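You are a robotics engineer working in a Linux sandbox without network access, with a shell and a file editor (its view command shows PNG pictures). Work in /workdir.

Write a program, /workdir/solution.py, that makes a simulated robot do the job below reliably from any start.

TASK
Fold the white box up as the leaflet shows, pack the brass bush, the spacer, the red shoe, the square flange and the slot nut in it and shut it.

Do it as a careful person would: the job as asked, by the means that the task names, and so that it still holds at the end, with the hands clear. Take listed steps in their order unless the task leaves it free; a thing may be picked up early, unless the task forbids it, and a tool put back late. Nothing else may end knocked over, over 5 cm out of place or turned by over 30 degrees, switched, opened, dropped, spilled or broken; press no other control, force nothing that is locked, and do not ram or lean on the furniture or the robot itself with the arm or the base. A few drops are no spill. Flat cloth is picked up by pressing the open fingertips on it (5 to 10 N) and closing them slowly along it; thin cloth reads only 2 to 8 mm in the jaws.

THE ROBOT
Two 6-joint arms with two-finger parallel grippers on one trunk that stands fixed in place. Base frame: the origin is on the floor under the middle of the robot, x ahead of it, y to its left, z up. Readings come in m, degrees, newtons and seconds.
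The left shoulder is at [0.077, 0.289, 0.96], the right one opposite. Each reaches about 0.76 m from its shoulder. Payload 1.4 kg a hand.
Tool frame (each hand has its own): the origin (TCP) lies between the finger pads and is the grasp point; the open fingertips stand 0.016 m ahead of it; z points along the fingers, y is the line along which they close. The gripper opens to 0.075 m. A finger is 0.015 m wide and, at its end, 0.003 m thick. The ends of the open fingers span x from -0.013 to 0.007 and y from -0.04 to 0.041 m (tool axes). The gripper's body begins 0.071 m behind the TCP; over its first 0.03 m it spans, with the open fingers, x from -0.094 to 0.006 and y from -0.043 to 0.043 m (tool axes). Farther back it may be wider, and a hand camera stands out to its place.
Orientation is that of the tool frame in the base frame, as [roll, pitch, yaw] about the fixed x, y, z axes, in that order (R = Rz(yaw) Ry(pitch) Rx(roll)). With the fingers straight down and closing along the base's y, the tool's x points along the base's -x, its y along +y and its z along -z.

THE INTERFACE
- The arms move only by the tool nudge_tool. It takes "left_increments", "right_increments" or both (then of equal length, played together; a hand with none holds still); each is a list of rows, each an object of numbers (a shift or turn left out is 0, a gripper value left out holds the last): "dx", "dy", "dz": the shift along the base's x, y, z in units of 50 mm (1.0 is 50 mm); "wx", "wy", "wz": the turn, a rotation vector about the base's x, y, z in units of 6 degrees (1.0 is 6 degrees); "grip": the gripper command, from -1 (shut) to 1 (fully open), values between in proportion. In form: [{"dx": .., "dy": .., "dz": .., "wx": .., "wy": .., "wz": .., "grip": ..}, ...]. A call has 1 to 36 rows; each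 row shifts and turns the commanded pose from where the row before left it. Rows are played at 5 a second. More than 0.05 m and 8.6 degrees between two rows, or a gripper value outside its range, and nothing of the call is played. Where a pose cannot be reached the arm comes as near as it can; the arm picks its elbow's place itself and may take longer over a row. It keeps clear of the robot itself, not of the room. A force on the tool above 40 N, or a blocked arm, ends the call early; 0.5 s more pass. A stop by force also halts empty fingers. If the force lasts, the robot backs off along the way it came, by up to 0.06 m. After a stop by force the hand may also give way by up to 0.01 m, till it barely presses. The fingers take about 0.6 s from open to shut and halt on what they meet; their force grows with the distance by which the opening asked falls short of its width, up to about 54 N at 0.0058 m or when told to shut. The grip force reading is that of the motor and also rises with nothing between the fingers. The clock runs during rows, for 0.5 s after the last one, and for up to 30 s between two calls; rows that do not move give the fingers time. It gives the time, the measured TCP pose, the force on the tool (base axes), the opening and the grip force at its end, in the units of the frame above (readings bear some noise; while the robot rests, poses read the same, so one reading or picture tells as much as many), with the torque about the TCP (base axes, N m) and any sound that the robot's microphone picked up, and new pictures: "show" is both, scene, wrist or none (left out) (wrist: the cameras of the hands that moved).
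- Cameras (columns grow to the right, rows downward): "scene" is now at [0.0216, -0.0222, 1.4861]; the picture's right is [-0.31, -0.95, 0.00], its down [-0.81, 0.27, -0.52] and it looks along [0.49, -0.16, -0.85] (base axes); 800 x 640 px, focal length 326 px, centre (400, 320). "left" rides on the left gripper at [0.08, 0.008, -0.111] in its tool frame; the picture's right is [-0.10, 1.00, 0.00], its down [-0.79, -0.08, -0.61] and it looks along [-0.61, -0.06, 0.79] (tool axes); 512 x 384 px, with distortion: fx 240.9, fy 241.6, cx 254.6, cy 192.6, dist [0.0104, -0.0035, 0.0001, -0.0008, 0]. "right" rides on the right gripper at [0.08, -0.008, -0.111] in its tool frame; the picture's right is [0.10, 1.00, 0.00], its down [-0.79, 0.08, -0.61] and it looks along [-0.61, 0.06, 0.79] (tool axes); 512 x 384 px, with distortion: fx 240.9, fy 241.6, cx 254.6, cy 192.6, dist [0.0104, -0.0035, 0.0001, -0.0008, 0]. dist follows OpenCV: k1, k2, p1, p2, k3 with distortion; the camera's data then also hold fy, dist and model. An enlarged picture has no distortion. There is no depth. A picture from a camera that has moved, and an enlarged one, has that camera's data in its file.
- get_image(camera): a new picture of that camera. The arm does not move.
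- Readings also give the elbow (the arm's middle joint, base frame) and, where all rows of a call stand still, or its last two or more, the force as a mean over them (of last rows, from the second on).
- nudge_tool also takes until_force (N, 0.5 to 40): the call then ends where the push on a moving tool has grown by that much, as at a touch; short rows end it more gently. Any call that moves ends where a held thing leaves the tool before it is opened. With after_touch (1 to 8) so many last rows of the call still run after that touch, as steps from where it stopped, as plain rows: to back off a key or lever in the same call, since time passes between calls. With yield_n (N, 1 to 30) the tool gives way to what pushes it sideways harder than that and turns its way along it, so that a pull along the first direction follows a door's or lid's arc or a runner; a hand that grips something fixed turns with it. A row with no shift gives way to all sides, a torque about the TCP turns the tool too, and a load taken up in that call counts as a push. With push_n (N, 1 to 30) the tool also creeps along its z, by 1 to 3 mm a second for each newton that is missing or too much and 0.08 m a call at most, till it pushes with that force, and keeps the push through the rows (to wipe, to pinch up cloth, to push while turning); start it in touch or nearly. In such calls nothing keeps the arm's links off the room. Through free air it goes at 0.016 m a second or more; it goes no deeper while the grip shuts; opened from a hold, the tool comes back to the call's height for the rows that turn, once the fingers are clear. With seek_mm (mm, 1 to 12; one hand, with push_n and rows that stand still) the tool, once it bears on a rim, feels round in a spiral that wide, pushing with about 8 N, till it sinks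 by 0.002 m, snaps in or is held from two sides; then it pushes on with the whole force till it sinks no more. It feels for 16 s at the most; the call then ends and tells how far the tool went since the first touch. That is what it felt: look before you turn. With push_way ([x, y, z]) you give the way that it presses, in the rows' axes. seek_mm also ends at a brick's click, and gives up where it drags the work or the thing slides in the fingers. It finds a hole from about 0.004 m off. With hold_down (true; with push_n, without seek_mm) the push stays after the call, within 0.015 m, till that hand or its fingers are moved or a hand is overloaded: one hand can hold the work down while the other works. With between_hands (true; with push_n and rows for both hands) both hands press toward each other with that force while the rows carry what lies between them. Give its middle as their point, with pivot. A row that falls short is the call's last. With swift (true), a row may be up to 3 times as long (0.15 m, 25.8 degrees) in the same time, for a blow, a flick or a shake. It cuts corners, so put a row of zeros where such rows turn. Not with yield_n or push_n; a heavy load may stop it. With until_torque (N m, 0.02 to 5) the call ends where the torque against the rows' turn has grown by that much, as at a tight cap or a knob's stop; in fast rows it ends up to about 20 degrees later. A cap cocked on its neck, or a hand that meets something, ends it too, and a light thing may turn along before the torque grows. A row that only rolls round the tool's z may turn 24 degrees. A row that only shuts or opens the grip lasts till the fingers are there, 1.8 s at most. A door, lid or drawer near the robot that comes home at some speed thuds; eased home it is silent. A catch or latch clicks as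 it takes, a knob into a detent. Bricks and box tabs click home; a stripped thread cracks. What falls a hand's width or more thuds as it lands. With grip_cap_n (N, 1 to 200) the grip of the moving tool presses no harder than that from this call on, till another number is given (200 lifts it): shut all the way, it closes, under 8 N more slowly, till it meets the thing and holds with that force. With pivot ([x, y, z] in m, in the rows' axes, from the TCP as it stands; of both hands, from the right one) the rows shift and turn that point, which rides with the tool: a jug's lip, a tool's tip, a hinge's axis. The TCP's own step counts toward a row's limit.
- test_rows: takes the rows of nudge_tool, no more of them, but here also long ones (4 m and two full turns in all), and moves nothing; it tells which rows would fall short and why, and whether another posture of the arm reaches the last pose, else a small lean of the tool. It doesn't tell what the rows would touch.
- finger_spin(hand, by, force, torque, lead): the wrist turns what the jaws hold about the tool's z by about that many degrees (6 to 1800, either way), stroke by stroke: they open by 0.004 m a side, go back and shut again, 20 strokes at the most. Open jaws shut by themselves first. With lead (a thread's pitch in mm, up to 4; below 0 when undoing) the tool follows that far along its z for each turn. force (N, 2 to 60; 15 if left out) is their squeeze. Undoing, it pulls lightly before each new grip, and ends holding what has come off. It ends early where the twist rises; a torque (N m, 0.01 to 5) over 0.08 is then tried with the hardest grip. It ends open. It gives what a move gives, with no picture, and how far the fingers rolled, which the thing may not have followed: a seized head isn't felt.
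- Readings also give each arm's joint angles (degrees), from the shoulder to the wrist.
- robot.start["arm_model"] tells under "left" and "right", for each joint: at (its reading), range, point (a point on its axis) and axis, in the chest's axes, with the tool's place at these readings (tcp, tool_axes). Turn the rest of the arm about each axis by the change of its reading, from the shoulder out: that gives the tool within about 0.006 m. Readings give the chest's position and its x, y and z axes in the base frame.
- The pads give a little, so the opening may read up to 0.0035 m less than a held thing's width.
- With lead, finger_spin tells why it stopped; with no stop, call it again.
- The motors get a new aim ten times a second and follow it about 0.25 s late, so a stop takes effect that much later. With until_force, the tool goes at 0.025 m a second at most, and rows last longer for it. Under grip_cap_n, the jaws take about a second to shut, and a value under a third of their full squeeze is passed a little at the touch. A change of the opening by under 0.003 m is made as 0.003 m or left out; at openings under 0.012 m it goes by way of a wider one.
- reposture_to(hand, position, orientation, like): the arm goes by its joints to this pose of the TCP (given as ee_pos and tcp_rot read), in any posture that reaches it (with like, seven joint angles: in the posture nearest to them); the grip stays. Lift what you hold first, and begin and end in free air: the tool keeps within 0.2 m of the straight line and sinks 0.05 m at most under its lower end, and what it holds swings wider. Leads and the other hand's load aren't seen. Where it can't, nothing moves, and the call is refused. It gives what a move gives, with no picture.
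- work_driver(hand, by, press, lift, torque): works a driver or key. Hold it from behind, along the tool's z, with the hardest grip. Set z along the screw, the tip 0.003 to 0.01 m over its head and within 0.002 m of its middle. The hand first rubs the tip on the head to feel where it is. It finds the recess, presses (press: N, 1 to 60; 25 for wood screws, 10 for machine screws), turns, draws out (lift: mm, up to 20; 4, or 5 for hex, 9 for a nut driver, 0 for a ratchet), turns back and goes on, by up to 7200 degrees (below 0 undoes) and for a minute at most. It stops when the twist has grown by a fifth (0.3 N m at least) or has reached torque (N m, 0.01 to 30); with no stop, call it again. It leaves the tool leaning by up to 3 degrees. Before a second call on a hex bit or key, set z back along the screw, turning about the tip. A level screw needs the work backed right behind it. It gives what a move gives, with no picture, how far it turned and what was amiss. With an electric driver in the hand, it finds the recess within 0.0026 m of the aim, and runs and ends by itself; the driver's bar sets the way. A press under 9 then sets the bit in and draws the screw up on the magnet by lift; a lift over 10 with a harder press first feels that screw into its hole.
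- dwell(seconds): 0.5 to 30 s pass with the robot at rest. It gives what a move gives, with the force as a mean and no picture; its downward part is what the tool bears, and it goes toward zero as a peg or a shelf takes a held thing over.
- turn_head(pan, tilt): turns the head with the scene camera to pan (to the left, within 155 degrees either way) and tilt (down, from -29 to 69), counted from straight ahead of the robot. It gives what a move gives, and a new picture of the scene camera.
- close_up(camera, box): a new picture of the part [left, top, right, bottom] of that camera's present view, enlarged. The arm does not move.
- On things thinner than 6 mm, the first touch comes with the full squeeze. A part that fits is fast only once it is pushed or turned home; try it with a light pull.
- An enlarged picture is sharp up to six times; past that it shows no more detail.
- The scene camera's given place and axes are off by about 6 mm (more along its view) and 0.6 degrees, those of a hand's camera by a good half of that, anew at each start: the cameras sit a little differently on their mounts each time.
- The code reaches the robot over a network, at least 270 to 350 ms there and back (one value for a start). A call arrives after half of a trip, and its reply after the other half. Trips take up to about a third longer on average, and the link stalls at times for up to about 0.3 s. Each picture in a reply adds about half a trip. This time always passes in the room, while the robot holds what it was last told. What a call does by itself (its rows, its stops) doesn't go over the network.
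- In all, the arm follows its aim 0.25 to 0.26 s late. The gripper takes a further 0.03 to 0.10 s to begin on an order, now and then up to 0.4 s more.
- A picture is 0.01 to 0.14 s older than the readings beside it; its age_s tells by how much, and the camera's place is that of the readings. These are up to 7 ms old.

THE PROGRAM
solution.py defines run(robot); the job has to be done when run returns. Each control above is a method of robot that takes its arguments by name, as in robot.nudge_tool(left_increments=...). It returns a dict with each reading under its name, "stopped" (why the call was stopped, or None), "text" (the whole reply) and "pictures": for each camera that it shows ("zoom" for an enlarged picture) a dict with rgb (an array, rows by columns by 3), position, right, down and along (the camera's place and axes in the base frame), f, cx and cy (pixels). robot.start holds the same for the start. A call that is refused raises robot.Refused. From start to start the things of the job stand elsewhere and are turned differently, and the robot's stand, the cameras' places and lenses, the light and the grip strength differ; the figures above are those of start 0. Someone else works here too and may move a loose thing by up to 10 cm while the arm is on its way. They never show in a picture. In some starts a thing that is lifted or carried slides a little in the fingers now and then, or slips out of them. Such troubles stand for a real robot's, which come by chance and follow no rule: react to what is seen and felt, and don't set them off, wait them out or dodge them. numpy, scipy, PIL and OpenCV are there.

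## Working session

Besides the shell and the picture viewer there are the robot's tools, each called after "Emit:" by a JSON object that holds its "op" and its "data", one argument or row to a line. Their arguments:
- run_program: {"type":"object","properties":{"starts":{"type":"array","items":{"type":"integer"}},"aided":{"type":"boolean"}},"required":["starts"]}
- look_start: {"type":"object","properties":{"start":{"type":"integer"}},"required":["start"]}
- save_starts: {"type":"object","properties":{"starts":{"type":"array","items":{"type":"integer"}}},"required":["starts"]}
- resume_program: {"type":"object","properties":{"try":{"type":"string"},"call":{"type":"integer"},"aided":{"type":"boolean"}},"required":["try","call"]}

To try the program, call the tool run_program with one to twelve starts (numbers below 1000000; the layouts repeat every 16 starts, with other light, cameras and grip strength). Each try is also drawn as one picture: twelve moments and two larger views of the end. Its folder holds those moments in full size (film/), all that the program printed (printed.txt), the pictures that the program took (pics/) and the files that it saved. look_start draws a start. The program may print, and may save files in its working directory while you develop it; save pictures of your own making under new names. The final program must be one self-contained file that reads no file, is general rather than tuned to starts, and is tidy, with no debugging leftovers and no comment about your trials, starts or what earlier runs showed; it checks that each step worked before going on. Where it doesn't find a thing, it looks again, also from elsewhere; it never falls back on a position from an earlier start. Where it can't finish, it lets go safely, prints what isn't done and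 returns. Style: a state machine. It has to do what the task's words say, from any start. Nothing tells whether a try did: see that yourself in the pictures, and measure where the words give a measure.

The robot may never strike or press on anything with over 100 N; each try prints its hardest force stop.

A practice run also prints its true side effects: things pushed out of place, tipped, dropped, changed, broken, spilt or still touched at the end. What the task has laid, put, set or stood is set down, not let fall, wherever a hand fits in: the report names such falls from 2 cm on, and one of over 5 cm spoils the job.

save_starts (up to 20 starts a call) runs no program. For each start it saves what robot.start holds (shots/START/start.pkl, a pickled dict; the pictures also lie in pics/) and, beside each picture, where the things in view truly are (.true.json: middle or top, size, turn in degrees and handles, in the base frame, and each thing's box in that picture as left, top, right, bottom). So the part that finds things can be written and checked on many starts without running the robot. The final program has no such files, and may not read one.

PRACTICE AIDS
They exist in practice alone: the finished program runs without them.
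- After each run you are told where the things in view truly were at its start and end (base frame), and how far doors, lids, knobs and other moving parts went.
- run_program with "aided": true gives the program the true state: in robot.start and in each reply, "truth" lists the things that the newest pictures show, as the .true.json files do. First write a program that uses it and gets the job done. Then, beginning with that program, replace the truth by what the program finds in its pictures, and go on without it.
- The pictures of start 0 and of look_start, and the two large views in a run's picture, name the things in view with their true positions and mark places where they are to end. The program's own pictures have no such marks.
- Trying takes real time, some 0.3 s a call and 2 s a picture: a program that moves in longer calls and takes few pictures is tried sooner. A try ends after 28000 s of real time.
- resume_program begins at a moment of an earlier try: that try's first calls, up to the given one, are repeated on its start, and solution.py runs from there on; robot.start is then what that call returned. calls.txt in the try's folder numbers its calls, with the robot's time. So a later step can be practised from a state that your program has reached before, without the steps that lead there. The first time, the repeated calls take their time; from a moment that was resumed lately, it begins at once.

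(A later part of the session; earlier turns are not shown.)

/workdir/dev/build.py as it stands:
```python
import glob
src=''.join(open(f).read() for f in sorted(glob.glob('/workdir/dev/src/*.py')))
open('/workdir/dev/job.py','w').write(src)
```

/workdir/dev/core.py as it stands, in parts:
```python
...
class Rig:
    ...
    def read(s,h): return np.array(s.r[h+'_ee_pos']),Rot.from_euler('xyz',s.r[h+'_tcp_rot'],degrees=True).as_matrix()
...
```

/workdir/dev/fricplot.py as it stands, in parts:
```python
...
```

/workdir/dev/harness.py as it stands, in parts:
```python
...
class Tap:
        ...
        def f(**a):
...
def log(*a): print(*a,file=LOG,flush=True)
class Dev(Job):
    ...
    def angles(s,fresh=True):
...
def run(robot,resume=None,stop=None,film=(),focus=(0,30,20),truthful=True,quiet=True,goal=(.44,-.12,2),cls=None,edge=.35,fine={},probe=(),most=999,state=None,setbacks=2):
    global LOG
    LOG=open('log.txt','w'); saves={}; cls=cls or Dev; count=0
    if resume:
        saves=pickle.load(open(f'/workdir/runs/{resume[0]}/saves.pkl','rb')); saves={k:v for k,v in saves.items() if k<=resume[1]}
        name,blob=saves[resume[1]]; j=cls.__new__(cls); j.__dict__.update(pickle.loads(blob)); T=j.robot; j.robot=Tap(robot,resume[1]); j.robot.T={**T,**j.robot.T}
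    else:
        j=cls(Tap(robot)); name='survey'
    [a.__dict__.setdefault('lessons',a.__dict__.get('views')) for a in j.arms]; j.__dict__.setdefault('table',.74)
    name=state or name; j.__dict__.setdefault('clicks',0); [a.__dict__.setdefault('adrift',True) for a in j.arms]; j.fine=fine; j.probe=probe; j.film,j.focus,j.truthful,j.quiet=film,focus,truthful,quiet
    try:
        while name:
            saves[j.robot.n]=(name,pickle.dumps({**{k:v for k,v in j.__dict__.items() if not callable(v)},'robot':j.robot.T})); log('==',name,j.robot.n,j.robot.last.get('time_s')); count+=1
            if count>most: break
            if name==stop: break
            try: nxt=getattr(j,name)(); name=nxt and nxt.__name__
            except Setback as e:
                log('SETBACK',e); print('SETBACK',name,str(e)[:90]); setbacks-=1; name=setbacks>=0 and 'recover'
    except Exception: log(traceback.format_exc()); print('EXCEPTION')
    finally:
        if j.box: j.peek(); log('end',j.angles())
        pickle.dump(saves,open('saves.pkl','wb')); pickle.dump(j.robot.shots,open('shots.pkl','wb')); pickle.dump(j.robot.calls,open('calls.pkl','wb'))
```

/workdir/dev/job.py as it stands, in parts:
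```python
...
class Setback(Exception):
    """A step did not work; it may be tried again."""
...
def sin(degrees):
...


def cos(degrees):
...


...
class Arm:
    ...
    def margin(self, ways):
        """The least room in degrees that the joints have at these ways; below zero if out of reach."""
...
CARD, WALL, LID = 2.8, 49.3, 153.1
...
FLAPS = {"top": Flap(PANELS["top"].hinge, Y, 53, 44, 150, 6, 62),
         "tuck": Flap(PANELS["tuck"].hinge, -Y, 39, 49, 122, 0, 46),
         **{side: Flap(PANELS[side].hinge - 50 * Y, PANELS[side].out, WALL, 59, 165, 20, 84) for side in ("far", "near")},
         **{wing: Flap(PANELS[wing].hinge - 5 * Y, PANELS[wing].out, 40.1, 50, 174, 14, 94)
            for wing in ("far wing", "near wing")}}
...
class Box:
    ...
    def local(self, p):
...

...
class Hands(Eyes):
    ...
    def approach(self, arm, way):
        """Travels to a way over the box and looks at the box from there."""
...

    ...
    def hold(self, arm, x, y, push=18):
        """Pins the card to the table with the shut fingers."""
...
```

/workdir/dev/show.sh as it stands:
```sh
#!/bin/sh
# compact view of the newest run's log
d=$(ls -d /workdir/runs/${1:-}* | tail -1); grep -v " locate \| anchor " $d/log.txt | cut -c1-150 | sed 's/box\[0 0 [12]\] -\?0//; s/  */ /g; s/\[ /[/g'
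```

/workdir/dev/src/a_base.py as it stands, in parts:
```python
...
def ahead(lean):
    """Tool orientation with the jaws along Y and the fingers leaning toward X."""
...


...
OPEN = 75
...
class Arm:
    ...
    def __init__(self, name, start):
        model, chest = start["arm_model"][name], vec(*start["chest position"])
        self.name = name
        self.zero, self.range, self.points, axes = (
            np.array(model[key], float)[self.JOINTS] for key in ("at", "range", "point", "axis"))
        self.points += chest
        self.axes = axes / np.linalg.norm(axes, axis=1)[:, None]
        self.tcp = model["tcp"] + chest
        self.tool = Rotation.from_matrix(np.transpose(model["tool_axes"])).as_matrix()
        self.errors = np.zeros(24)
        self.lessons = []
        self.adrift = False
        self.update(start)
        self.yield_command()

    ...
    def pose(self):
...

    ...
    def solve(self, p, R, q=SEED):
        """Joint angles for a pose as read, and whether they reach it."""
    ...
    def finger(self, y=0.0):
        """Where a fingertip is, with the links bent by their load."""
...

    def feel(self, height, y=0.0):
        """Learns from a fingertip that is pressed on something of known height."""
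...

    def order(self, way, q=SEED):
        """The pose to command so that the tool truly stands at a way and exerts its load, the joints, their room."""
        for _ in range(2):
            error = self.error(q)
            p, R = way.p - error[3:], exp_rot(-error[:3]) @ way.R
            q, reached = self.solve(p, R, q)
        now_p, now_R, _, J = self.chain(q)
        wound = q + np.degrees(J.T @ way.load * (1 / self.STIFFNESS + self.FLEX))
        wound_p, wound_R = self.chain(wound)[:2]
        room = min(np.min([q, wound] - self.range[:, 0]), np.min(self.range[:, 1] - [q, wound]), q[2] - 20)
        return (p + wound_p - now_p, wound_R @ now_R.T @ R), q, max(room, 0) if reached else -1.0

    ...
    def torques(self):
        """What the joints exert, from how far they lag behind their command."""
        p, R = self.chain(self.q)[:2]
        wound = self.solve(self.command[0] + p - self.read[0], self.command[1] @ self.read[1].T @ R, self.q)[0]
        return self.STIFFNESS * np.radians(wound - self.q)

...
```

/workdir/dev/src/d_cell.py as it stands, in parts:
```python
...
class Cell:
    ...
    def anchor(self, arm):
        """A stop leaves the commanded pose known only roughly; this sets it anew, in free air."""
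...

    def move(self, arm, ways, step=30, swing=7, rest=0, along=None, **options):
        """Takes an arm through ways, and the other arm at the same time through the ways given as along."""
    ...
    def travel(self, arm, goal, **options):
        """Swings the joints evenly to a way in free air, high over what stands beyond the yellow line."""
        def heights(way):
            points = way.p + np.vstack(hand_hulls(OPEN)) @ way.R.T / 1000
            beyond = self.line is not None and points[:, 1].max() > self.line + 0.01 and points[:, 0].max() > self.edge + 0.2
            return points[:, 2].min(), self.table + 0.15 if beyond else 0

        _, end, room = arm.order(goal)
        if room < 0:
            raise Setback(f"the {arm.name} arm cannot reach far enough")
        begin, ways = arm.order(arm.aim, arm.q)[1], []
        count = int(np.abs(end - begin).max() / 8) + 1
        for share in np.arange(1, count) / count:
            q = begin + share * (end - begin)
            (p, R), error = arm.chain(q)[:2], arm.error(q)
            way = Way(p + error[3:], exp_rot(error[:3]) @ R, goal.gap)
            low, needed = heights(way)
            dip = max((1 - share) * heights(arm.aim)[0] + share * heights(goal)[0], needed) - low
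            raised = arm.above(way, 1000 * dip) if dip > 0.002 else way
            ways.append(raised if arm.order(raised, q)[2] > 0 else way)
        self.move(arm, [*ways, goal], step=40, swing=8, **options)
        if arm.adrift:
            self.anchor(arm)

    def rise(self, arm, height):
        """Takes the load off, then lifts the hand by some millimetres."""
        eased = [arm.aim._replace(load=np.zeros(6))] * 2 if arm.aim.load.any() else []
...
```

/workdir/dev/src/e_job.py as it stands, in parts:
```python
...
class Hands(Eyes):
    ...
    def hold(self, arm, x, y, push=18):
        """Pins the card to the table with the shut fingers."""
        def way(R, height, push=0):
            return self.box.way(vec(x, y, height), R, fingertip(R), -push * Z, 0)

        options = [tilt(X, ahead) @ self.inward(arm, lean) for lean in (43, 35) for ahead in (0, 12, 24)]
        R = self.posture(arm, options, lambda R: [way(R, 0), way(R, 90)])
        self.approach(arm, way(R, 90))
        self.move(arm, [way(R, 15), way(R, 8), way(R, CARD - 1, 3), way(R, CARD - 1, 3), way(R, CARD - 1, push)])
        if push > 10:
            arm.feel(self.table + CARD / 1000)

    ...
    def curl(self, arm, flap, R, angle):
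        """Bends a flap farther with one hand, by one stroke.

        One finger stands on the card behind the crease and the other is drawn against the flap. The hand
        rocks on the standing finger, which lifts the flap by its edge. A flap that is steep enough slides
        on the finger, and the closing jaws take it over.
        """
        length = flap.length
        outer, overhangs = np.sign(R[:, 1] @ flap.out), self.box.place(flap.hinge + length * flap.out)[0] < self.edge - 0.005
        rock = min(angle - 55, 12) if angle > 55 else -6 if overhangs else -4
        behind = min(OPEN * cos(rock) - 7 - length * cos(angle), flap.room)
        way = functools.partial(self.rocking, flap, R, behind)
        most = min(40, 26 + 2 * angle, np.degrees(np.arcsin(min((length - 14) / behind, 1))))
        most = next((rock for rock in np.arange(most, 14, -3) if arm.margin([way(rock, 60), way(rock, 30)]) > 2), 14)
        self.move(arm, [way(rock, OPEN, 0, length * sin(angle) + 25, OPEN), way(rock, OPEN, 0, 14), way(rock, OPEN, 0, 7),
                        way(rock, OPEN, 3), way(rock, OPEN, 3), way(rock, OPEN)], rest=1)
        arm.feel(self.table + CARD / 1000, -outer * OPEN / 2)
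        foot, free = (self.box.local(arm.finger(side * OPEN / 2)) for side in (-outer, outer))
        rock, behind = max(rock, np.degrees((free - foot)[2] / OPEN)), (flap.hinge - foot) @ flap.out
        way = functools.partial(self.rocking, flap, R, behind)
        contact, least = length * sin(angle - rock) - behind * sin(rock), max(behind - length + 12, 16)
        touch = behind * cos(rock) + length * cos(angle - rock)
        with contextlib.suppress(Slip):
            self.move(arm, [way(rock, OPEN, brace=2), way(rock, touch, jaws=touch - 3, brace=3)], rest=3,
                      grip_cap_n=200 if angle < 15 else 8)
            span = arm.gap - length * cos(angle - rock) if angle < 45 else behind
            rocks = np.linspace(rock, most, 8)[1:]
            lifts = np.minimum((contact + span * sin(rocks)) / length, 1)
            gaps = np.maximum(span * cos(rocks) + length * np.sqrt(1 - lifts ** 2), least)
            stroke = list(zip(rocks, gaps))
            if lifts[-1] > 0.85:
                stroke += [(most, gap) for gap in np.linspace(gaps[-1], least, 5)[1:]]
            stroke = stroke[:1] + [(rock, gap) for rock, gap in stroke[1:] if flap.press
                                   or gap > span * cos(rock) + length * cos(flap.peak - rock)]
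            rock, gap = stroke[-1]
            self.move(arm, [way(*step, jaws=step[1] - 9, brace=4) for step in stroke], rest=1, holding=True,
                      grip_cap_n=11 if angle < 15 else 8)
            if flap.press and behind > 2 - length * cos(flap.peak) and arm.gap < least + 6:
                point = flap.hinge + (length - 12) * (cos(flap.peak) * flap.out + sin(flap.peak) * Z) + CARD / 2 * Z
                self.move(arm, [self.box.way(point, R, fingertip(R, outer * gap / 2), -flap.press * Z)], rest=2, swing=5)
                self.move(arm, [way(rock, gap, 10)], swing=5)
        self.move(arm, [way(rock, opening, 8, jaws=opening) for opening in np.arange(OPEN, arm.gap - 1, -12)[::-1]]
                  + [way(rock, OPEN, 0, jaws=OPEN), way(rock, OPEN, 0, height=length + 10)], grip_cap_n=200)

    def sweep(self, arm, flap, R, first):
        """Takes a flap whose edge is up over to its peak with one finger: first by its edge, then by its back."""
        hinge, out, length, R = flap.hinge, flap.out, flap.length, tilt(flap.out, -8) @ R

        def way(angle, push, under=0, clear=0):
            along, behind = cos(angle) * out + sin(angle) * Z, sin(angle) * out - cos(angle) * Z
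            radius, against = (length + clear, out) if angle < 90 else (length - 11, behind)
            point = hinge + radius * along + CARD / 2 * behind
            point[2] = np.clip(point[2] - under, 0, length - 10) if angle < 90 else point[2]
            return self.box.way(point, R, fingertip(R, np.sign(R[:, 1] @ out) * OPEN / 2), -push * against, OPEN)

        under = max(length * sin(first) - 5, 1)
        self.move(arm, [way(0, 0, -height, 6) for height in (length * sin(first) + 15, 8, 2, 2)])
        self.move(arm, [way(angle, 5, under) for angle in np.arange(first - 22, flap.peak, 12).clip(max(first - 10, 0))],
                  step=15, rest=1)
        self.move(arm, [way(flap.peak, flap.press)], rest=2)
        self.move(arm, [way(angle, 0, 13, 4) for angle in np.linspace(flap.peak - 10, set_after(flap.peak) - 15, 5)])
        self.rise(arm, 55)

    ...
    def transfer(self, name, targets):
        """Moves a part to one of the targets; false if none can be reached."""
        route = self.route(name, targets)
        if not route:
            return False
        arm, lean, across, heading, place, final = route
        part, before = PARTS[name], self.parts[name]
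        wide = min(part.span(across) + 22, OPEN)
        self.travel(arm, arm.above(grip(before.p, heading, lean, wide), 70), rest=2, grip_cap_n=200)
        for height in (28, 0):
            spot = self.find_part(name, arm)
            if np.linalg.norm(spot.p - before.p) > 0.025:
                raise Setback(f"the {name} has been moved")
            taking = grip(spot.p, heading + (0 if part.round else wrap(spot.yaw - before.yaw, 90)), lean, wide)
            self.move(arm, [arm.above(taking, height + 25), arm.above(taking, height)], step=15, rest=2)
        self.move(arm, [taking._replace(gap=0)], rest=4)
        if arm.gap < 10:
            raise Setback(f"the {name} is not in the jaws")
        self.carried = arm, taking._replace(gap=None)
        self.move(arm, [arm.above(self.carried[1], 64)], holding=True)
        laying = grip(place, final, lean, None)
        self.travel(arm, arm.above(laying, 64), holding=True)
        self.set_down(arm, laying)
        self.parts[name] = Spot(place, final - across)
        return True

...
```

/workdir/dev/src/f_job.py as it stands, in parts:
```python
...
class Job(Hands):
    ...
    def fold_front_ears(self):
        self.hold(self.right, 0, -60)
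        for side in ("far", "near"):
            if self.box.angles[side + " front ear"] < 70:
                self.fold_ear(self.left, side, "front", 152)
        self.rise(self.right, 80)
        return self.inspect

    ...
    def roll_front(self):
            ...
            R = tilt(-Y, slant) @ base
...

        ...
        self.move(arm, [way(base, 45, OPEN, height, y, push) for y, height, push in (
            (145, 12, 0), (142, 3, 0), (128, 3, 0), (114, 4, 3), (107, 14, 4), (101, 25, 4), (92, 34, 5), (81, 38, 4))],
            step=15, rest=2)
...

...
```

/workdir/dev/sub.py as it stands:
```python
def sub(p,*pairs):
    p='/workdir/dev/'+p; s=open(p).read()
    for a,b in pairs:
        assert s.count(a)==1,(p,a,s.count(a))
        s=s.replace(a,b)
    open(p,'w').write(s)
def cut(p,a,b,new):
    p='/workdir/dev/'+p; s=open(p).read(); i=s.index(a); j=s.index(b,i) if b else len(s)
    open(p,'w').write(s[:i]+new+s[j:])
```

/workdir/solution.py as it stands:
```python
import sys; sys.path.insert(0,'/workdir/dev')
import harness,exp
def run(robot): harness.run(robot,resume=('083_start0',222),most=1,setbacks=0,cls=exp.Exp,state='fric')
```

```bash
cd /workdir; dev/show.sh | grep -v fric: | head -30; python3 dev/fricplot.py
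```

```text
== fric 222 509.7
0 25.434426310540204
1 46.16304050987126
2 45.606491096602966
3 8.230367723928921
4 13.140386327763139
5 43.79722740909392
6 52.014818479690156
7 60.39121467060562
0 33.6644687330881
1 41.93342108213294
2 39.05218304115168
3 41.62036090280427
4 32.289970609318196
5 52.54295830734527
6 32.66202839865427
7 59.78467333333363
end {'near wing': 0.2, 'tuck': 0.3, 'lid': -0.2, 'near back ear': -39.4}
left pos err mean [-0.88  2.4   1.25] sd [1.07 1.13 1.53] max [2.87 5.31 4.4 ]
 j 0 [0.03 0.15] res 0.1
 j 1 [0.21 0.61] res 0.27
 j 2 [ 0.15 -0.71] res 0.48
 j 3 [0.22 0.07] res 0.34
 j 4 [0.27 0.04] res 0.16
 j 5 [0.28 0.09] res 0.16
right pos err mean [ 1.44 -0.13  1.26] sd [0.96 1.27 1.14] max [3.62 3.23 4.02]
 j 0 [0.07 0.06] res 0.19
 j 1 [ 0.14 -0.17] res 0.22
 j 2 [0.13 0.53] res 0.32
 j 3 [ 0.28 -0.3 ] res 0.33
 j 4 [ 0.3  -0.03] res 0.18
 j 5 [ 0.25 -0.1 ] res 0.25
```

```bash
cd /workdir; python3 - <<'E'
exec(open('dev/sub.py').read())
sub('src/a_base.py',("        self.lessons = []\n","        self.lessons = []\n        self.trim = np.zeros(3)\n"),
("return (p + wound_p - now_p, wound_R","return (p + self.trim + wound_p - now_p, wound_R"),
("self.solve(self.command[0] + p - self.read[0],","self.solve(self.command[0] - self.trim + p - self.read[0],"))
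sub('src/d_cell.py',('''        if arm.adrift:
            self.anchor(arm)
''','''        if arm.adrift:
            self.anchor(arm)
        else:
            arm.trim = np.clip(arm.trim + 0.2 * (goal.p - arm.pose().p), -0.006, 0.006)
'''))
sub('harness.py',("j.__dict__.setdefault('table',.74)","j.__dict__.setdefault('table',.74); [a.__dict__.setdefault('trim',np.zeros(3)) for a in j.arms]"))
E
cat > dev/exp.py <<'E'
import sys; sys.path.insert(0,'/workdir/dev')
import harness; from harness import *
class Exp(Dev):
    lost=1
    def slide(s):
        arm=s.left; flap=FLAPS['top']; R=ahead(15); s.hold(s.right,0,-60); L=flap.length; outer=np.sign(R[:,1]@flap.out)
        for mode,cap,brace in (('rows',11,4),('const',11,4),('const',8,4),('const',11,7),('shut',11,4),('pos',200,4),('const',6,2)):
            behind=15; w=functools.partial(s.rocking,flap,R,behind); rock=-4
            s.approach(arm,w(0,OPEN,0,75,OPEN))
            s.move(arm,[w(rock,OPEN,0,14),w(rock,OPEN,0,5),w(rock,OPEN,0,-4),w(rock,OPEN,0,-4),w(rock,OPEN)],rest=1)
            arm.feel(s.table+CARD/1000,-outer*OPEN/2)
            foot,free=(s.box.local(arm.finger(side*OPEN/2)) for side in(-outer,outer))
            rock,behind=max(rock,np.degrees((free-foot)[2]/OPEN)),(flap.hinge-foot)@flap.out; w=functools.partial(s.rocking,flap,R,behind); touch=behind+L
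            s.move(arm,[w(rock,OPEN,brace=2),w(rock,touch,jaws=touch-3,brace=3)],rest=3,grip_cap_n=200)
            g=arm.gap; f=lambda:s.box.local(arm.finger(-outer*arm.gap/2))[1]; a=f()
            jaws=lambda i:{'rows':g-9-.6*i,'const':g-10,'shut':0,'pos':g-3-i*.4}[mode]
            s.move(arm,[w(r,g,jaws=jaws(i),brace=brace) for i,r in enumerate(np.linspace(rock,14,8)[1:])],rest=1,grip_cap_n=cap)
            log('RES',mode,cap,brace,'rock',round(rock,1),'foot',round(foot[1],1),round(a,1),round(f(),1),'gap',round(g,1),round(arm.gap,1),s.angles().get('top'),s.angles().get('inner'))
            s.move(arm,[w(5,OPEN,10,jaws=OPEN),w(0,OPEN,0),w(0,OPEN,0,30)],grip_cap_n=200)
E
sed -i "s/state='fric'/state='slide'/" solution.py
```

```text
(no output)
```

Emit:
{"op": "resume_program", "data": {
  "try": "083_start0",
  "call": 222,
  "aided": true
}}

```text
start 0: the program ran to its end; ended at 607 s after 46 calls; force stops 0; side effects: ts tools was pushed out of place; sample box is still touched; picture: runs/091_start0/film.png
truly, at the start (base frame, m): white box middle [0.467, -0.279, 0.741], turned 169.0 degrees; brass bush middle [0.462, -0.057, 0.75], turned -96.0 degrees; white box inside top [0.466, -0.281, 0.743], turned 169.0 degrees; spacer middle [0.469, 0.146, 0.748], turned -168.0 degrees; red shoe middle [0.529, -0.047, 0.749], turned -159.0 degrees; square flange middle [0.462, 0.038, 0.748], turned -134.0 degrees; slot nut middle [0.66, 0.035, 0.75], turned -171.0 degrees; white box right side middle [0.357, -0.258, 0.741], turned to -0.0 degrees (shut 90.0, open 0.0); white box right front ear middle [0.378, -0.153, 0.741], turned to -0.0 degrees (shut 90.0, open 0.0); white box right back ear middle [0.338, -0.362, 0.741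], turned to 0.0 degrees (shut 90.0, open 0.0); black collet nut middle [0.439, 0.259, 0.752], turned 0.0 degrees; white box front wall middle [0.486, -0.175, 0.741], turned to -0.0 degrees (shut 90.0, open 0.0); white box wall top middle [0.492, -0.147, 0.741], turned to -0.0 degrees (shut 90.0, open 0.0); white box back wall middle [0.447, -0.384, 0.741], turned to -0.0 degrees (shut 90.0, open 0.0); white box inner wall middle [0.497, -0.12, 0.741], turned to -0.0 degrees (shut 90.0, open 0.0); spring collet middle [0.559, 0.204, 0.762], turned 0.0 degrees
truly, at the end (base frame, m): white box middle [0.428, -0.122, 0.741], turned 180.0 degrees; brass bush middle [0.671, 0.123, 0.75], turned -55.0 degrees; white box inside top [0.428, -0.124, 0.743], turned 180.0 degrees; spacer middle [0.469, 0.146, 0.748], turned -168.0 degrees; red shoe middle [0.616, 0.122, 0.749], turned -91.0 degrees; square flange middle [0.388, 0.122, 0.748], turned -180.0 degrees; slot nut middle [0.555, 0.121, 0.75], turned -161.0 degrees; white box back wall middle [0.427, -0.228, 0.742], turned to 0.3 degrees (shut 90.0, open 0.0); white box inner wall middle [0.428, 0.04, 0.742], turned to 0.4 degrees (shut 90.0, open 0.0); white box wall top middle [0.428, 0.012, 0.742], turned to 0.8 degrees (shut 90.0, open 0.0); white box front wall middle [0.428, -0.016, 0.741], turned to -0.0 degrees (shut 90.0, open 0.0); white box left front ear middle [0.486, -0.039, 0.766], turned to 80.6 degrees (shut 90.0, open 0.0); white box right front ear middle [0.369, -0.039, 0.768], turned to 82.0 degrees (shut 90.0, open 0.0); white box left back ear middle [0.531, -0.222, 0.766], turned to -37.8 degrees (shut 90.0, open 0.0); white box left side middle [0.514, -0.122, 0.766], turned to 89.7 degrees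 (shut 90.0, open 0.0); white box right back ear middle [0.322, -0.221, 0.765], turned to -39.3 degrees (shut 90.0, open 0.0)
truly, parts that move: white box right side turns from 90 (shut) to 0 (open) degrees: -0 at the start, -0 to 86.7 on the way, 86.7 at the end; white box right front ear turns from 90 (shut) to 0 (open) degrees: -0 at the start, -0 to 82.2 on the way, 82 at the end; white box right back ear turns from 90 (shut) to 0 (open) degrees: 0 at the start, -39.4 to 0 on the way, -39.3 at the end; white box front wall turns from 90 (shut) to 0 (open) degrees: -0 at the start, -0.2 to 0.1 on the way, -0 at the end; white box wall top turns from 90 (shut) to 0 (open) degrees: -0 at the start, -0 to 9.7 on the way, 0.8 at the end; white box back wall turns from 90 (shut) to 0 (open) degrees: -0 at the start, -0 to 0.3 on the way, 0.3 at the end; white box inner wall turns from 90 (shut) to 0 (open) degrees: -0 at the start, -0.5 to 9.9 on the way, 0.4 at the end; white box right lid wing turns from 90 (shut) to 0 (open) degrees: 0.2 at the start, 0.2 to 0.2 on the way, 0.2 at the end
```

```bash
cd /workdir; dev/show.sh | grep -v "slide:18" | head -50
```

```text
== slide 222 509.7
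225 hold:794 r [2 -61 5] g0.0 F [0 1 -22] ft20 
228 slide:10 l [1 191 1] [1 117 5] g74.0 F [0 3 -19] ft19 
229 slide:14 l [1 188 -1] [0 123 1] g65.6/4 F [0 -1 -16] ft14 
230 slide:17 l [-2 124 3] [-2 178 16] g54.6/0 F [0 -3 -12] ft15 
RES rows 11 4 rock -3.4 foot 116.2 122.5 124.5 gap 65.6 54.6 0.4 -0.2
231 slide:19 l [1 120 28] [1 195 29] g74.6 F [-1 -1 2] ft4 top=1 
234 slide:10 l [2 192 -1] [2 118 3] g74.0 F [0 3 -18] ft18 
235 slide:14 l [-1 187 -1] [-1 123 1] g63.8/4 F [0 -1 -14] ft18 
236 slide:17 l [-3 125 2] [-3 180 16] g56.0/9 F [0 -4 -13] ft18 inner=9 top=9 
RES const 11 4 rock -3.0 foot 117.2 123.3 125.4 gap 63.8 56.0 9.0 9.0
237 slide:19 l [1 121 27] [0 196 28] g75.0 F [-1 0 3] ft2 inner=-0 top=1 
240 slide:10 l [1 192 -1] [2 118 3] g74.4 F [0 3 -18] ft19 
241 slide:14 l [0 186 -1] [-1 123 2] g63.1/3 F [0 -1 -15] ft14 
242 slide:17 l [-3 128 3] [-3 180 17] g53.9/6 F [0 -4 -13] ft13 inner=9 top=9 
RES const 8 4 rock -3.1 foot 117.8 123.0 128.3 gap 63.1 53.9 9.1 9.1
243 slide:19 l [-1 122 31] [-2 197 31] g74.9 F [0 -1 1] ft2 inner=-0 top=1 
246 slide:10 l [1 190 -1] [2 116 4] g74.3 F [0 3 -19] ft19 
247 slide:14 l [-1 188 -1] [-1 122 1] g65.9/3 F [0 -1 -17] ft15 
248 slide:17 l [-5 126 2] [-4 181 18] g57.4/0 F [0 -7 -14] ft16 
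RES const 11 7 rock -3.5 foot 115.4 122.4 126.0 gap 65.9 57.4 0.9 -0.3
249 slide:19 l [0 117 30] [0 192 31] g75.0 F [0 -1 -1] ft3 
252 slide:10 l [3 189 -2] [3 114 2] g74.4 F [0 3 -17] ft20 
253 slide:14 l [1 184 -1] [1 117 1] g67.0/3 F [0 -1 -16] ft17 
254 slide:17 l [-2 122 2] [-2 178 17] g58.3/8 F [0 -3 -13] ft15 inner=10 top=10 
RES shut 11 4 rock -3.0 foot 114.0 117.1 122.1 gap 67.0 58.3 9.7 9.9
255 slide:19 l [-1 113 31] [-2 188 31] g75.0 F [0 0 -1] ft4 inner=-0 top=1 
258 slide:10 l [1 188 -1] [1 114 4] g74.4 F [0 3 -19] ft18 
259 slide:14 l [-1 184 -1] [-1 116 1] g67.8/1 F [0 -1 -18] ft14 nF=82 
260 slide:17 l [-4 119 3] [-4 181 19] g64.1/0 F [1 -3 -15] ft15 
RES pos 200 4 rock -3.4 foot 113.6 115.8 118.5 gap 67.8 64.1 0.7 -0.4
261 slide:19 l [0 114 29] [-1 189 30] g75.0 F [0 0 0] ft2 
264 slide:10 l [2 188 -2] [2 114 3] g74.4 F [0 3 -17] ft19 
265 slide:14 l [1 185 -2] [0 117 1] g68.2/4 F [0 -1 -17] ft16 
266 slide:17 l [-1 118 2] [-1 173 15] g56.8/0 F [0 0 -14] ft13 inner=0 
RES const 6 2 rock -3.4 foot 113.7 116.8 117.8 gap 68.2 56.8 0.8 0.4
267 slide:19 l [0 115 31] [-1 189 31] g74.8 F [0 0 0] ft2 
end {'back': 0.3, 'inner': 0.4, 'top': 0.8, 'front': -0.0, 'far front ear': 80.6, 'near front ear': 82.0, 'far back ear': -37.8, 'far': 89.7, 'near ba
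```

```bash
cd /workdir; python3 - <<'E'
exec(open('dev/sub.py').read())
cut('exp.py',"        for mode,cap,brace in","            behind=15","        for mode,cap,brace,up in (('rows',11,4,.5),('const',11,4,.5),('rows',9,4,.5),('rows',11,4,0),('rows',11,4,1),('rows',11,2,.5),('rows',11,4,.5)):\n")
sub('exp.py',("s.move(arm,[w(rock,OPEN,brace=2),w(rock,touch,jaws=touch-3,brace=3)],rest=3,grip_cap_n=200)","rock+=up; s.move(arm,[w(rock,touch,brace=brace)]*3+[w(rock,touch,jaws=touch-9,brace=brace)],rest=3,grip_cap_n=cap)"),("'rows':g-9-.6*i","'rows':g-7-.6*i"),("log('RES',mode,cap,brace,","log('RES',mode,cap,brace,up,"))
E
```

```text
(no output)
```

Emit:
{"op": "resume_program", "data": {
  "try": "083_start0",
  "call": 222,
  "aided": true
}}

```text
start 0: the program ran to its end; ended at 620 s after 46 calls; force stops 0; side effects: ts tools was pushed out of place; sample box is still touched; picture: runs/092_start0/film.png
truly, at the start (base frame, m): white box middle [0.467, -0.279, 0.741], turned 169.0 degrees; brass bush middle [0.462, -0.057, 0.75], turned -96.0 degrees; white box inside top [0.466, -0.281, 0.743], turned 169.0 degrees; spacer middle [0.469, 0.146, 0.748], turned -168.0 degrees; red shoe middle [0.529, -0.047, 0.749], turned -159.0 degrees; square flange middle [0.462, 0.038, 0.748], turned -134.0 degrees; slot nut middle [0.66, 0.035, 0.75], turned -171.0 degrees; white box right side middle [0.357, -0.258, 0.741], turned to -0.0 degrees (shut 90.0, open 0.0); white box right front ear middle [0.378, -0.153, 0.741], turned to -0.0 degrees (shut 90.0, open 0.0); white box right back ear middle [0.338, -0.362, 0.741], turned to 0.0 degrees (shut 90.0, open 0.0); black collet nut middle [0.439, 0.259, 0.752], turned 0.0 degrees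; white box front wall middle [0.486, -0.175, 0.741], turned to -0.0 degrees (shut 90.0, open 0.0); white box wall top middle [0.492, -0.147, 0.741], turned to -0.0 degrees (shut 90.0, open 0.0); white box back wall middle [0.447, -0.384, 0.741], turned to -0.0 degrees (shut 90.0, open 0.0); white box inner wall middle [0.497, -0.12, 0.741], turned to -0.0 degrees (shut 90.0, open 0.0); spring collet middle [0.559, 0.204, 0.762], turned 0.0 degrees
truly, at the end (base frame, m): white box middle [0.428, -0.123, 0.741], turned 180.0 degrees; brass bush middle [0.671, 0.123, 0.75], turned -55.0 degrees; white box inside top [0.428, -0.125, 0.743], turned 180.0 degrees; spacer middle [0.469, 0.146, 0.748], turned -168.0 degrees; red shoe middle [0.616, 0.122, 0.749], turned -91.0 degrees; square flange middle [0.388, 0.122, 0.748], turned -180.0 degrees; slot nut middle [0.555, 0.121, 0.75], turned -161.0 degrees; white box back wall middle [0.428, -0.229, 0.742], turned to 0.2 degrees (shut 90.0, open 0.0); white box inner wall middle [0.428, 0.039, 0.742], turned to -0.5 degrees (shut 90.0, open 0.0); white box wall top middle [0.428, 0.011, 0.742], turned to 0.7 degrees (shut 90.0, open 0.0); white box front wall middle [0.428, -0.017, 0.741], turned to -0.0 degrees (shut 90.0, open 0.0); white box left front ear middle [0.486, -0.04, 0.766], turned to 80.7 degrees (shut 90.0, open 0.0); white box right front ear middle [0.369, -0.041, 0.768], turned to 82.1 degrees (shut 90.0, open 0.0); white box left back ear middle [0.531, -0.223, 0.766], turned to -37.8 degrees (shut 90.0, open 0.0); white box left side middle [0.514, -0.123, 0.766], turned to 89.7 degrees (shut 90.0, open 0.0); white box right back ear middle [0.322, -0.222, 0.765], turned to -39.3 degrees (shut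 90.0, open 0.0)
truly, parts that move: white box right side turns from 90 (shut) to 0 (open) degrees: -0 at the start, -0 to 86.7 on the way, 86.7 at the end; white box right front ear turns from 90 (shut) to 0 (open) degrees: -0 at the start, -0 to 82.2 on the way, 82.1 at the end; white box right back ear turns from 90 (shut) to 0 (open) degrees: 0 at the start, -39.4 to 0 on the way, -39.3 at the end; white box front wall turns from 90 (shut) to 0 (open) degrees: -0 at the start, -0.2 to 0.1 on the way, -0 at the end; white box wall top turns from 90 (shut) to 0 (open) degrees: -0 at the start, -0 to 10.7 on the way, 0.7 at the end; white box back wall turns from 90 (shut) to 0 (open) degrees: -0 at the start, -0 to 0.2 on the way, 0.2 at the end; white box inner wall turns from 90 (shut) to 0 (open) degrees: -0 at the start, -0.5 to 10.4 on the way, -0.5 at the end; white box right lid wing turns from 90 (shut) to 0 (open) degrees: 0.2 at the start, 0.2 to 0.2 on the way, 0.2 at the end
```

```bash
cd /workdir; dev/show.sh | grep -v "slide:19" | head -50
```

```text
== slide 222 509.7
225 hold:794 r [2 -60 5] g0.0 F [0 1 -22] ft19 
228 slide:10 l [1 191 1] [1 117 5] g74.0 F [0 3 -19] ft20 
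229 slide:14 l [1 181 0] [1 122 2] g59.2/2 F [0 -2 -17] ft14 
230 slide:17 l [-2 125 3] [-2 179 17] g56.5/7 F [0 -4 -14] ft17 inner=10 top=10 
RES rows 11 4 0.5 rock -2.7 foot 116.5 121.7 124.8 gap 59.2 56.5 10.1 9.7
234 slide:10 l [1 192 0] [1 118 4] g74.5 F [0 2 -20] ft19 
235 slide:14 l [-3 180 -1] [-3 123 1] g57.2/6 F [0 -1 -13] ft17 
236 slide:17 l [-5 126 2] [-4 180 17] g55.0/10 F [0 -4 -14] ft18 inner=10 top=10 
RES const 11 4 0.5 rock -2.5 foot 117.4 123.2 126.4 gap 57.2 55.0 10.1 9.9
240 slide:10 l [1 192 -1] [1 118 3] g74.4 F [0 3 -17] ft19 
241 slide:14 l [-1 181 -1] [-1 124 1] g57.0/3 F [0 -1 -15] ft15 
242 slide:17 l [-3 127 3] [-3 179 17] g54.2/7 F [0 -4 -15] ft17 inner=10 top=10 
RES rows 9 4 0.5 rock -2.7 foot 117.7 123.8 127.0 gap 57.0 54.2 10.3 9.8
246 slide:10 l [2 190 -1] [2 116 3] g74.4 F [0 3 -18] ft20 
247 slide:14 l [-1 179 -1] [-1 120 1] g59.4/6 F [0 -1 -16] ft18 
248 slide:17 l [-2 124 3] [-2 179 18] g56.8/8 F [0 -4 -16] ft16 inner=10 top=11 
RES rows 11 4 0 rock -3.0 foot 115.4 120.0 124.1 gap 59.4 56.8 10.6 10.2
252 slide:10 l [0 191 0] [1 116 4] g74.3 F [0 3 -17] ft17 
253 slide:14 l [-1 180 -1] [-1 120 2] g59.9/6 F [0 -1 -15] ft12 
254 slide:17 l [-3 126 3] [-3 179 17] g54.6/9 F [0 -4 -15] ft16 inner=10 top=10 
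RES rows 11 4 1 rock -2.2 foot 116.0 120.0 126.3 gap 59.9 54.6 10.0 10.2
258 slide:10 l [1 189 -1] [1 115 4] g74.2 F [0 3 -18] ft17 
259 slide:14 l [0 181 -1] [0 120 1] g61.0/4 F [0 1 -14] ft12 
260 slide:17 l [-3 123 2] [-2 178 17] g56.5/8 F [0 -2 -15] ft15 inner=10 top=10 
RES rows 11 2 0.5 rock -2.9 foot 114.6 119.6 123.5 gap 61.0 56.5 10.5 10.1
264 slide:10 l [2 188 -1] [2 114 4] g74.0 F [0 3 -18] ft16 
265 slide:14 l [0 179 -1] [0 117 1] g61.8/4 F [0 -1 -17] ft14 
266 slide:17 l [-2 124 2] [-2 178 18] g56.2/8 F [0 -4 -16] ft15 inner=10 top=11 
RES rows 11 4 0.5 rock -3.1 foot 113.9 117.2 124.4 gap 61.8 56.2 10.7 10.4
end {'back': 0.2, 'inner': -0.5, 'top': 0.7, 'front': -0.0, 'far front ear': 80.7, 'near front ear': 82.1, 'far back ear': -37.8, 'far': 89.7, 'near b
```

```bash
cd /workdir; python3 - <<'E'
exec(open('dev/sub.py').read())
cut('src/e_job.py','        rock = min(angle - 55, 12)','            span = arm.gap','''        rock = min(angle - 55, 12) if angle > 55 else -6 if overhangs else -4
        behind = min(OPEN * cos(rock) - 6 - length * cos(angle), flap.room)
        way = functools.partial(self.rocking, flap, R, behind)
        most = min(40, 30 + 2 * angle, np.degrees(np.arcsin(min((length - 14) / behind, 1))))
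        most = next((rock for rock in np.arange(most, 14, -3) if arm.margin([way(rock, 60), way(rock, 30)]) > 2), 14)
        self.move(arm, [way(rock, OPEN, 0, height, OPEN) for height in (length * sin(angle) + 25, 14, 5, -4, -4)]
                  + [way(rock, OPEN)], rest=1)
        arm.feel(self.table + CARD / 1000, -outer * OPEN / 2)
        foot, free = (self.box.local(arm.finger(side * OPEN / 2)) for side in (-outer, outer))
        rock, behind = max(rock, np.degrees((free - foot)[2] / OPEN)) + 0.5, (flap.hinge - foot) @ flap.out
        way = functools.partial(self.rocking, flap, R, behind, brace=4)
        contact, least = length * sin(angle - rock) - behind * sin(rock), max(behind - length + 12, 16)
        touch = min(behind * cos(rock) + length * cos(angle - rock), OPEN)
        with contextlib.suppress(Slip):
            self.move(arm, [way(rock, touch)] * 3 + [way(rock, touch, jaws=touch - (7 if angle < 45 else 3))], rest=3,
                      grip_cap_n=11 if angle < 15 else 8)
''')
sub('src/e_job.py',('''jaws=step[1] - 9, brace=4) for step in stroke], rest=1, holding=True,
                      grip_cap_n=11 if angle < 15 else 8)''','''jaws=step[1] - 6) for step in stroke], rest=1, holding=True)'''),
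('''self.move(arm, [way(rock, gap, 10)], swing=5)
''','''self.move(arm, [way(rock, gap, 10, brace=0)], swing=5)
        way = functools.partial(way, brace=0)
'''),
("(length * sin(first) + 15, 8, 2, 2)])","(length * sin(first) + 15, 8, 0, -1.5)])"),
("point[2] = np.clip(point[2] - under, 0, length - 10)","point[2] = np.clip(point[2] - under, -1.5, length - 10)"),
("under = max(length * sin(first) - 5, 1)","under = max(length * sin(first) - 4, 3)"),
('''        self.move(arm, [way(R, 15), way(R, 8), way(R, CARD - 1, 3), way(R, CARD - 1, 3), way(R, CARD - 1, push)])
        if push > 10:
''','''        self.move(arm, [way(R, 15), way(R, 8), way(R, CARD - 4), way(R, CARD - 4), way(R, CARD - 1, push)])
        if push > 10:
'''))
sub('src/f_job.py',('''        self.hold(self.right, 0, -60)
        options = [(ahead''','''        self.hold(self.right, 0, -25)
        options = [(ahead'''),
("(145, 12, 0), (142, 3, 0), (128, 3, 0), (114, 4, 3),","(145, 12, 0), (142, 1, 0), (128, 1, 0), (114, 3, 3),"),
('''            step=15, rest=2)
        self.move(arm, [way(base, 45, gap, 38)''','''            step=15, rest=2)
        if self.box.local(arm.finger(OPEN / 2))[1] > 102:
            raise Setback("the front wall has not come up")
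        self.move(arm, [way(base, 45, gap, 38)'''))
E
cat > solution.py <<'E'
import sys; sys.path.insert(0,'/workdir/dev')
import harness
def run(robot): harness.run(robot,resume=('083_start0',222),most=30,setbacks=0)
E
```

```text
(no output)
```

Emit:
{"op": "resume_program", "data": {
  "try": "083_start0",
  "call": 222,
  "aided": true
}}

```text
start 0: the program ran to its end; ended at 1074 s after 214 calls; force stops 0; side effects: ts tools was pushed out of place; picture: runs/093_start0/film.png
truly, at the start (base frame, m): white box middle [0.467, -0.279, 0.741], turned 169.0 degrees; brass bush middle [0.462, -0.057, 0.75], turned -96.0 degrees; white box inside top [0.466, -0.281, 0.743], turned 169.0 degrees; spacer middle [0.469, 0.146, 0.748], turned -168.0 degrees; red shoe middle [0.529, -0.047, 0.749], turned -159.0 degrees; square flange middle [0.462, 0.038, 0.748], turned -134.0 degrees; slot nut middle [0.66, 0.035, 0.75], turned -171.0 degrees; white box right side middle [0.357, -0.258, 0.741], turned to -0.0 degrees (shut 90.0, open 0.0); white box right front ear middle [0.378, -0.153, 0.741], turned to -0.0 degrees (shut 90.0, open 0.0); white box right back ear middle [0.338, -0.362, 0.741], turned to 0.0 degrees (shut 90.0, open 0.0); black collet nut middle [0.439, 0.259, 0.752], turned 0.0 degrees; white box front wall middle [0.486, -0.175, 0.741], turned to -0.0 degrees (shut 90.0, open 0.0); white box wall top middle [0.492, -0.147, 0.741], turned to -0.0 degrees (shut 90.0, open 0.0); white box back wall middle [0.447, -0.384, 0.741], turned to -0.0 degrees (shut 90.0, open 0.0); white box inner wall middle [0.497, -0.12, 0.741], turned to -0.0 degrees (shut 90.0, open 0.0); spring collet middle [0.559, 0.204, 0.762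], turned 0.0 degrees
truly, at the end (base frame, m): white box middle [0.446, -0.124, 0.741], turned 180.0 degrees; brass bush middle [0.671, 0.123, 0.75], turned -55.0 degrees; white box inside top [0.446, -0.125, 0.743], turned 180.0 degrees; spacer middle [0.497, -0.154, 0.751], turned 120.0 degrees; red shoe middle [0.616, 0.122, 0.749], turned -91.0 degrees; square flange middle [0.485, -0.098, 0.751], turned 180.0 degrees; slot nut middle [0.442, -0.158, 0.753], turned 180.0 degrees; white box right lid wing middle [0.365, -0.333, 0.76], turned to 97.3 degrees (shut 90.0, open 0.0); black collet nut middle [0.439, 0.429, 0.752], turned 0.0 degrees; white box lid flap middle [0.444, -0.418, 0.759], turned to 58.9 degrees (shut 90.0, open 0.0); yellow marker ring middle [0.439, 0.649, 0.747], turned 0.0 degrees; black collet nut middle [0.439, 0.344, 0.752], turned 0.0 degrees; white box lid middle [0.445, -0.331, 0.742], turned to -0.1 degrees (shut 90.0, open 0.0); red marker ring middle [0.439, 0.739, 0.747], turned 0.0 degrees; black collet nut middle [0.439, 0.259, 0.752], turned 0.0 degrees; white box left lid wing middle [0.524, -0.335, 0.76], turned to 99.5 degrees (shut 90.0, open 0.0)
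truly, parts that move: white box right side turns from 90 (shut) to 0 (open) degrees: -0 at the start, -0 to 90.5 on the way, 89 at the end; white box right front ear turns from 90 (shut) to 0 (open) degrees: -0 at the start, -0 to 92.5 on the way, 89.6 at the end; white box right back ear turns from 90 (shut) to 0 (open) degrees: 0 at the start, -39.4 to 158.1 on the way, 84 at the end; white box front wall turns from 90 (shut) to 0 (open) degrees: -0 at the start, -0.2 to 90.6 on the way, 89.4 at the end; white box wall top turns from 90 (shut) to 0 (open) degrees: -0 at the start, -0 to 125.4 on the way, 85.5 at the end; white box back wall turns from 90 (shut) to 0 (open) degrees: -0 at the start, -0.2 to 2.8 on the way, 0.1 at the end; white box inner wall turns from 90 (shut) to 0 (open) degrees: -0 at the start, -0.1 to 104 on the way, 93.6 at the end; white box right lid wing turns from 90 (shut) to 0 (open) degrees: 0.2 at the start, -0 to 172 on the way, 97.3 at the end
SETBACK pack no hand can move the brass bush
```

```bash
cd /workdir; dev/show.sh | grep -v "^== inspect\| transfer\| set_down\|curl:88[0-9]" | head -150
```

```text
== crease_inner 222 509.7
225 hold:794 r [3 -58 5] g0.0 F [0 0 -21] ft17 
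228 curl:854 l [2 190 1] [1 116 5] g74.0 F [0 3 -20] ft19 
229 curl:863 l [1 179 -1] [1 118 2] g61.4/5 F [0 -1 -16] ft12 
230 curl:875 l [-2 127 6] [-2 174 34] g55.0/7 F [-1 -7 -13] ft18 inner=19 top=20 
234 curl:854 l [3 191 0] [2 117 4] g74.5 F [-1 3 -18] ft17 
235 curl:863 l [0 179 0] [0 118 2] g61.0/3 F [0 -1 -15] ft12 
236 curl:875 l [-3 126 5] [-2 172 34] g54.4/6 F [0 -6 -13] ft18 inner=26 top=21 
240 sweep:896 l [0 192 3] [1 118 13] g74.5 F [1 -2 -6] ft1 
241 sweep:897 l [2 92 29] [2 18 41] g74.6 F [0 -3 -6] ft5 inner=25 fF=85 front=2 nF=85 top=120 
242 sweep:899 l [2 89 26] [2 16 38] g74.6 F [0 -4 -6] ft6 inner=24 fF=88 nF=88 top=125 
243 sweep:900 l [-1 158 42] [0 84 51] g74.5 F [1 -1 -3] ft4 inner=12 top=67 front=0 nF=82 fF=81 
== raise_front 251 580.6
254 hold:794 r [3 -22 3] g0.0 F [-1 -2 -18] ft19 
257 raise_front:1188 l [-4 135 30] g2.4/24 F [2 -1 -4] ft0 
258 raise_front:1191 l [-4 101 63] g2.4/23 F [1 -1 1] ft8 inner=10 top=63 front=43 fF=82 far=86 
259 raise_front:1192 l [1 102 85] [1 142 89] g40.0/0 F [-3 0 7] ft1 inner=11 top=67 front=18 fF=81 
== roll_front 265 622.3
268 hold:794 r [3 -60 3] g0.0 F [0 -1 -19] ft16 
271 roll_front:1210 l [-1 84 33] [0 30 85] g75.0 F [0 -3 3] ft6 box[0 -1 4] 0 tilt2 back=2 front=79 fF=88 nF=88 far=84 
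272 roll_front:1215 l [-1 81 39] [-1 51 69] g42.2/2 F [0 -4 1] ft2 box[0 -1 5] 0 tilt3 front=82 back=3 fF=89 far=86 near=84 
273 roll_front:1216 l [0 79 18] [0 48 19] g30.4/3 F [0 -4 -8] ft11 inner=46 top=99 front=91 back=0 fF=92 nF=92 far=90 
276 roll_front:1218 l [2 77 9] [2 54 10] g23.4/11 F [-1 0 -10] ft13 inner=63 front=89 top=96 fF=90 nF=90 STOP:row 2 (left hand): the held thin
277 roll_front:1219 l [1 69 8] [1 77 8] g8.6/54 F [0 0 -5] ft6 inner=104 front=90 top=76 
278 roll_front:1220 l [-1 63 4] [-1 86 4] g23.6/0 F [0 1 3] ft1 inner=97 top=82 click, click 
== fold_back_ears 286 673.1
289 clamp:806 l [1 71 6] [1 80 6] g9.4/12 F [0 0 0] ft6 box[0 -1 2] 0 top=83 
290 clamp:809 l [2 77 1] [2 68 2] g9.4/12 F [0 1 -16] ft21 inner=96 top=85 
293 fold_ear:943 r [126 -57 19] [56 -57 19] g70.0/1 F [1 1 -1] ft6 fB=136 
294 fold_ear:946 r [87 -47 16] [66 -47 16] g20.5/0 F [0 0 1] ft2 fB=156 
295 fold_ear:947 r [121 -97 17] [51 -97 17] g69.8/0 F [0 0 1] ft6 fB=84 
297 fold_ear:951 r [109 -45 37] [39 -45 37] g69.8/0 F [0 0 0] ft4 
301 fold_ear:943 r [-129 -56 10] [-59 -56 18] g69.8/0 F [0 2 -2] ft3 nB=141 
302 fold_ear:946 r [-89 -47 17] [-69 -47 20] g20.8/0 F [1 3 -4] ft2 nB=158 fB=84 
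303 fold_ear:947 r [-124 -95 11] [-54 -96 19] g70.3/0 F [0 1 -1] ft1 nB=85 
305 fold_ear:951 r [-113 -45 32] [-43 -44 39] g70.3/0 F [-2 -6 11] ft3 
307 unclamp:813 l [1 68 2] [1 92 2] g24.2/0 F [0 -1 -2] ft4 inner=94 
308 unclamp:814 l [1 177 82] [0 201 82] g24.2/0 F [-1 0 4] ft5 
== fold_lid_flaps 312 739.1
315 curl:854 r [129 -222 -2] [55 -221 3] g74.4 F [3 0 -19] ft21 
316 curl:863 r [127 -222 -2] [62 -221 0] g65.3/13 F [-3 1 -14] ft19 box[2 -1 2] 0 
317 curl:875 r [57 -222 3] [101 -223 29] g52.0/0 F [-7 2 -12] ft21 box[-5 -1 2] 0 fW=6 
321 curl:854 r [128 -221 -2] [54 -221 3] g74.5 F [2 1 -16] ft19 
322 curl:863 r [123 -222 -2] [54 -222 0] g68.8/10 F [-3 2 -13] ft19 nB=84 
323 curl:875 r [59 -222 6] [96 -222 40] g50.5/4 F [-5 0 -18] ft17 box[-3 2 2] -1 fW=65 
327 curl:854 r [120 -221 -2] [46 -221 4] g74.4 F [3 0 -18] ft20 
328 curl:863 r [118 -222 -1] [51 -222 1] g67.0/8 F [-3 1 -14] ft16 box[1 0 2] 0 
329 curl:875 r [50 -224 6] [58 -224 13] g10.0/2 F [-8 1 -15] ft15 box[-4 0 2] 0 fW=161 
333 curl:854 r [35 -222 1] [107 -221 18] g74.4 F [0 2 -12] ft17 
334 curl:863 r [34 -223 0] [91 -223 14] g58.8/0 F [-5 2 -11] ft19 fW=87 
335 curl:875 r [36 -223 4] [48 -223 11] g13.4/0 F [-6 1 -16] ft21 fW=168 
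336 curl:878 r [47 -222 5] [33 -222 5] g14.0/0 F [0 1 -11] ft19 fW=172 
337 curl:879 r [34 -222 3] [45 -222 10] g14.0/0 F [2 0 -12] ft17 fW=168 
== place_blank 343 832.7
345 drag:828 r [1 -101 1] g0.0 F [0 0 -14] ft18 
346 drag:830 r [22 -105 2] g0.0 F [10 -1 -15] ft16 box[26 -4 1] 0 
347 drag:831 r [30 -103 1] g0.0 F [-1 0 -16] ft17 box[27 -4 1] 0 
== fold_lid_flaps 351 851.4
354 curl:854 r [-127 -221 -7] [-52 -221 2] g75.0 F [-4 2 -11] ft14 
355 curl:863 r [-124 -220 -6] [-55 -220 1] g68.9/14 F [1 2 -12] ft24 
356 curl:875 r [-61 -219 4] [-107 -219 32] g53.9/6 F [5 0 -15] ft16 box[3 2 2] 1 nW=49 
360 curl:854 r [-123 -219 -7] [-49 -218 2] g75.0 F [-4 1 -13] ft18 
361 curl:863 r [-117 -218 -4] [-52 -218 2] g65.8/11 F [2 0 -17] ft20 
362 curl:875 r [-57 -217 6] [-74 -217 20] g22.6/0 F [7 0 -17] ft16 box[1 0 2] 1 nW=128 
366 curl:854 r [-31 -220 2] [-104 -220 17] g74.3 F [-2 0 -16] ft20 
367 curl:863 r [-33 -219 2] [-99 -220 17] g67.4/0 F [3 0 -17] ft16 nW=79 
368 curl:875 r [-37 -218 5] [-53 -218 15] g18.6/0 F [5 0 -17] ft16 nW=163 
369 curl:878 r [-31 -218 6] [-50 -218 6] g19.1/0 F [0 -1 -16] ft17 nW=172 
370 curl:879 r [-32 -219 3] [-49 -219 13] g19.1/0 F [1 0 -8] ft9 nW=163 
== fold_lid_flaps 376 922.8
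379 curl:854 r [1 -330 -2] [1 -256 1] g74.3 F [0 -3 -16] ft22 
380 curl:863 r [2 -321 -2] [2 -254 1] g66.8/12 F [-1 1 -14] ft20 
381 curl:875 r [1 -258 3] [1 -307 33] g57.1/7 F [0 4 -16] ft18 tuck=54 
385 curl:854 r [2 -329 -1] [2 -254 2] g74.6 F [0 -3 -17] ft18 
386 curl:863 r [3 -318 -1] [3 -252 1] g66.4/8 F [-1 1 -16] ft16 
387 curl:875 r [2 -257 5] [2 -283 29] g35.5/0 F [0 5 -21] ft16 tuck=110 
== pack 393 967.9
route spacer ('right', 28, 0, 72, 0) 2.4
== pack 407 1000.7
route square flange ('right', 21, 0, 0, 0) 0.4
== pack 421 1031.2
route slot nut ('left', 35, 0, 19, 0) 3.3
== pack 435 1066.5
route brass bush None 3.0
route brass bush None 2.4
SETBACK no hand can move the brass bush
end {'near wing': 97.3, 'tuck': 58.9, 'lid': -0.1, 'far wing': 99.5}
```

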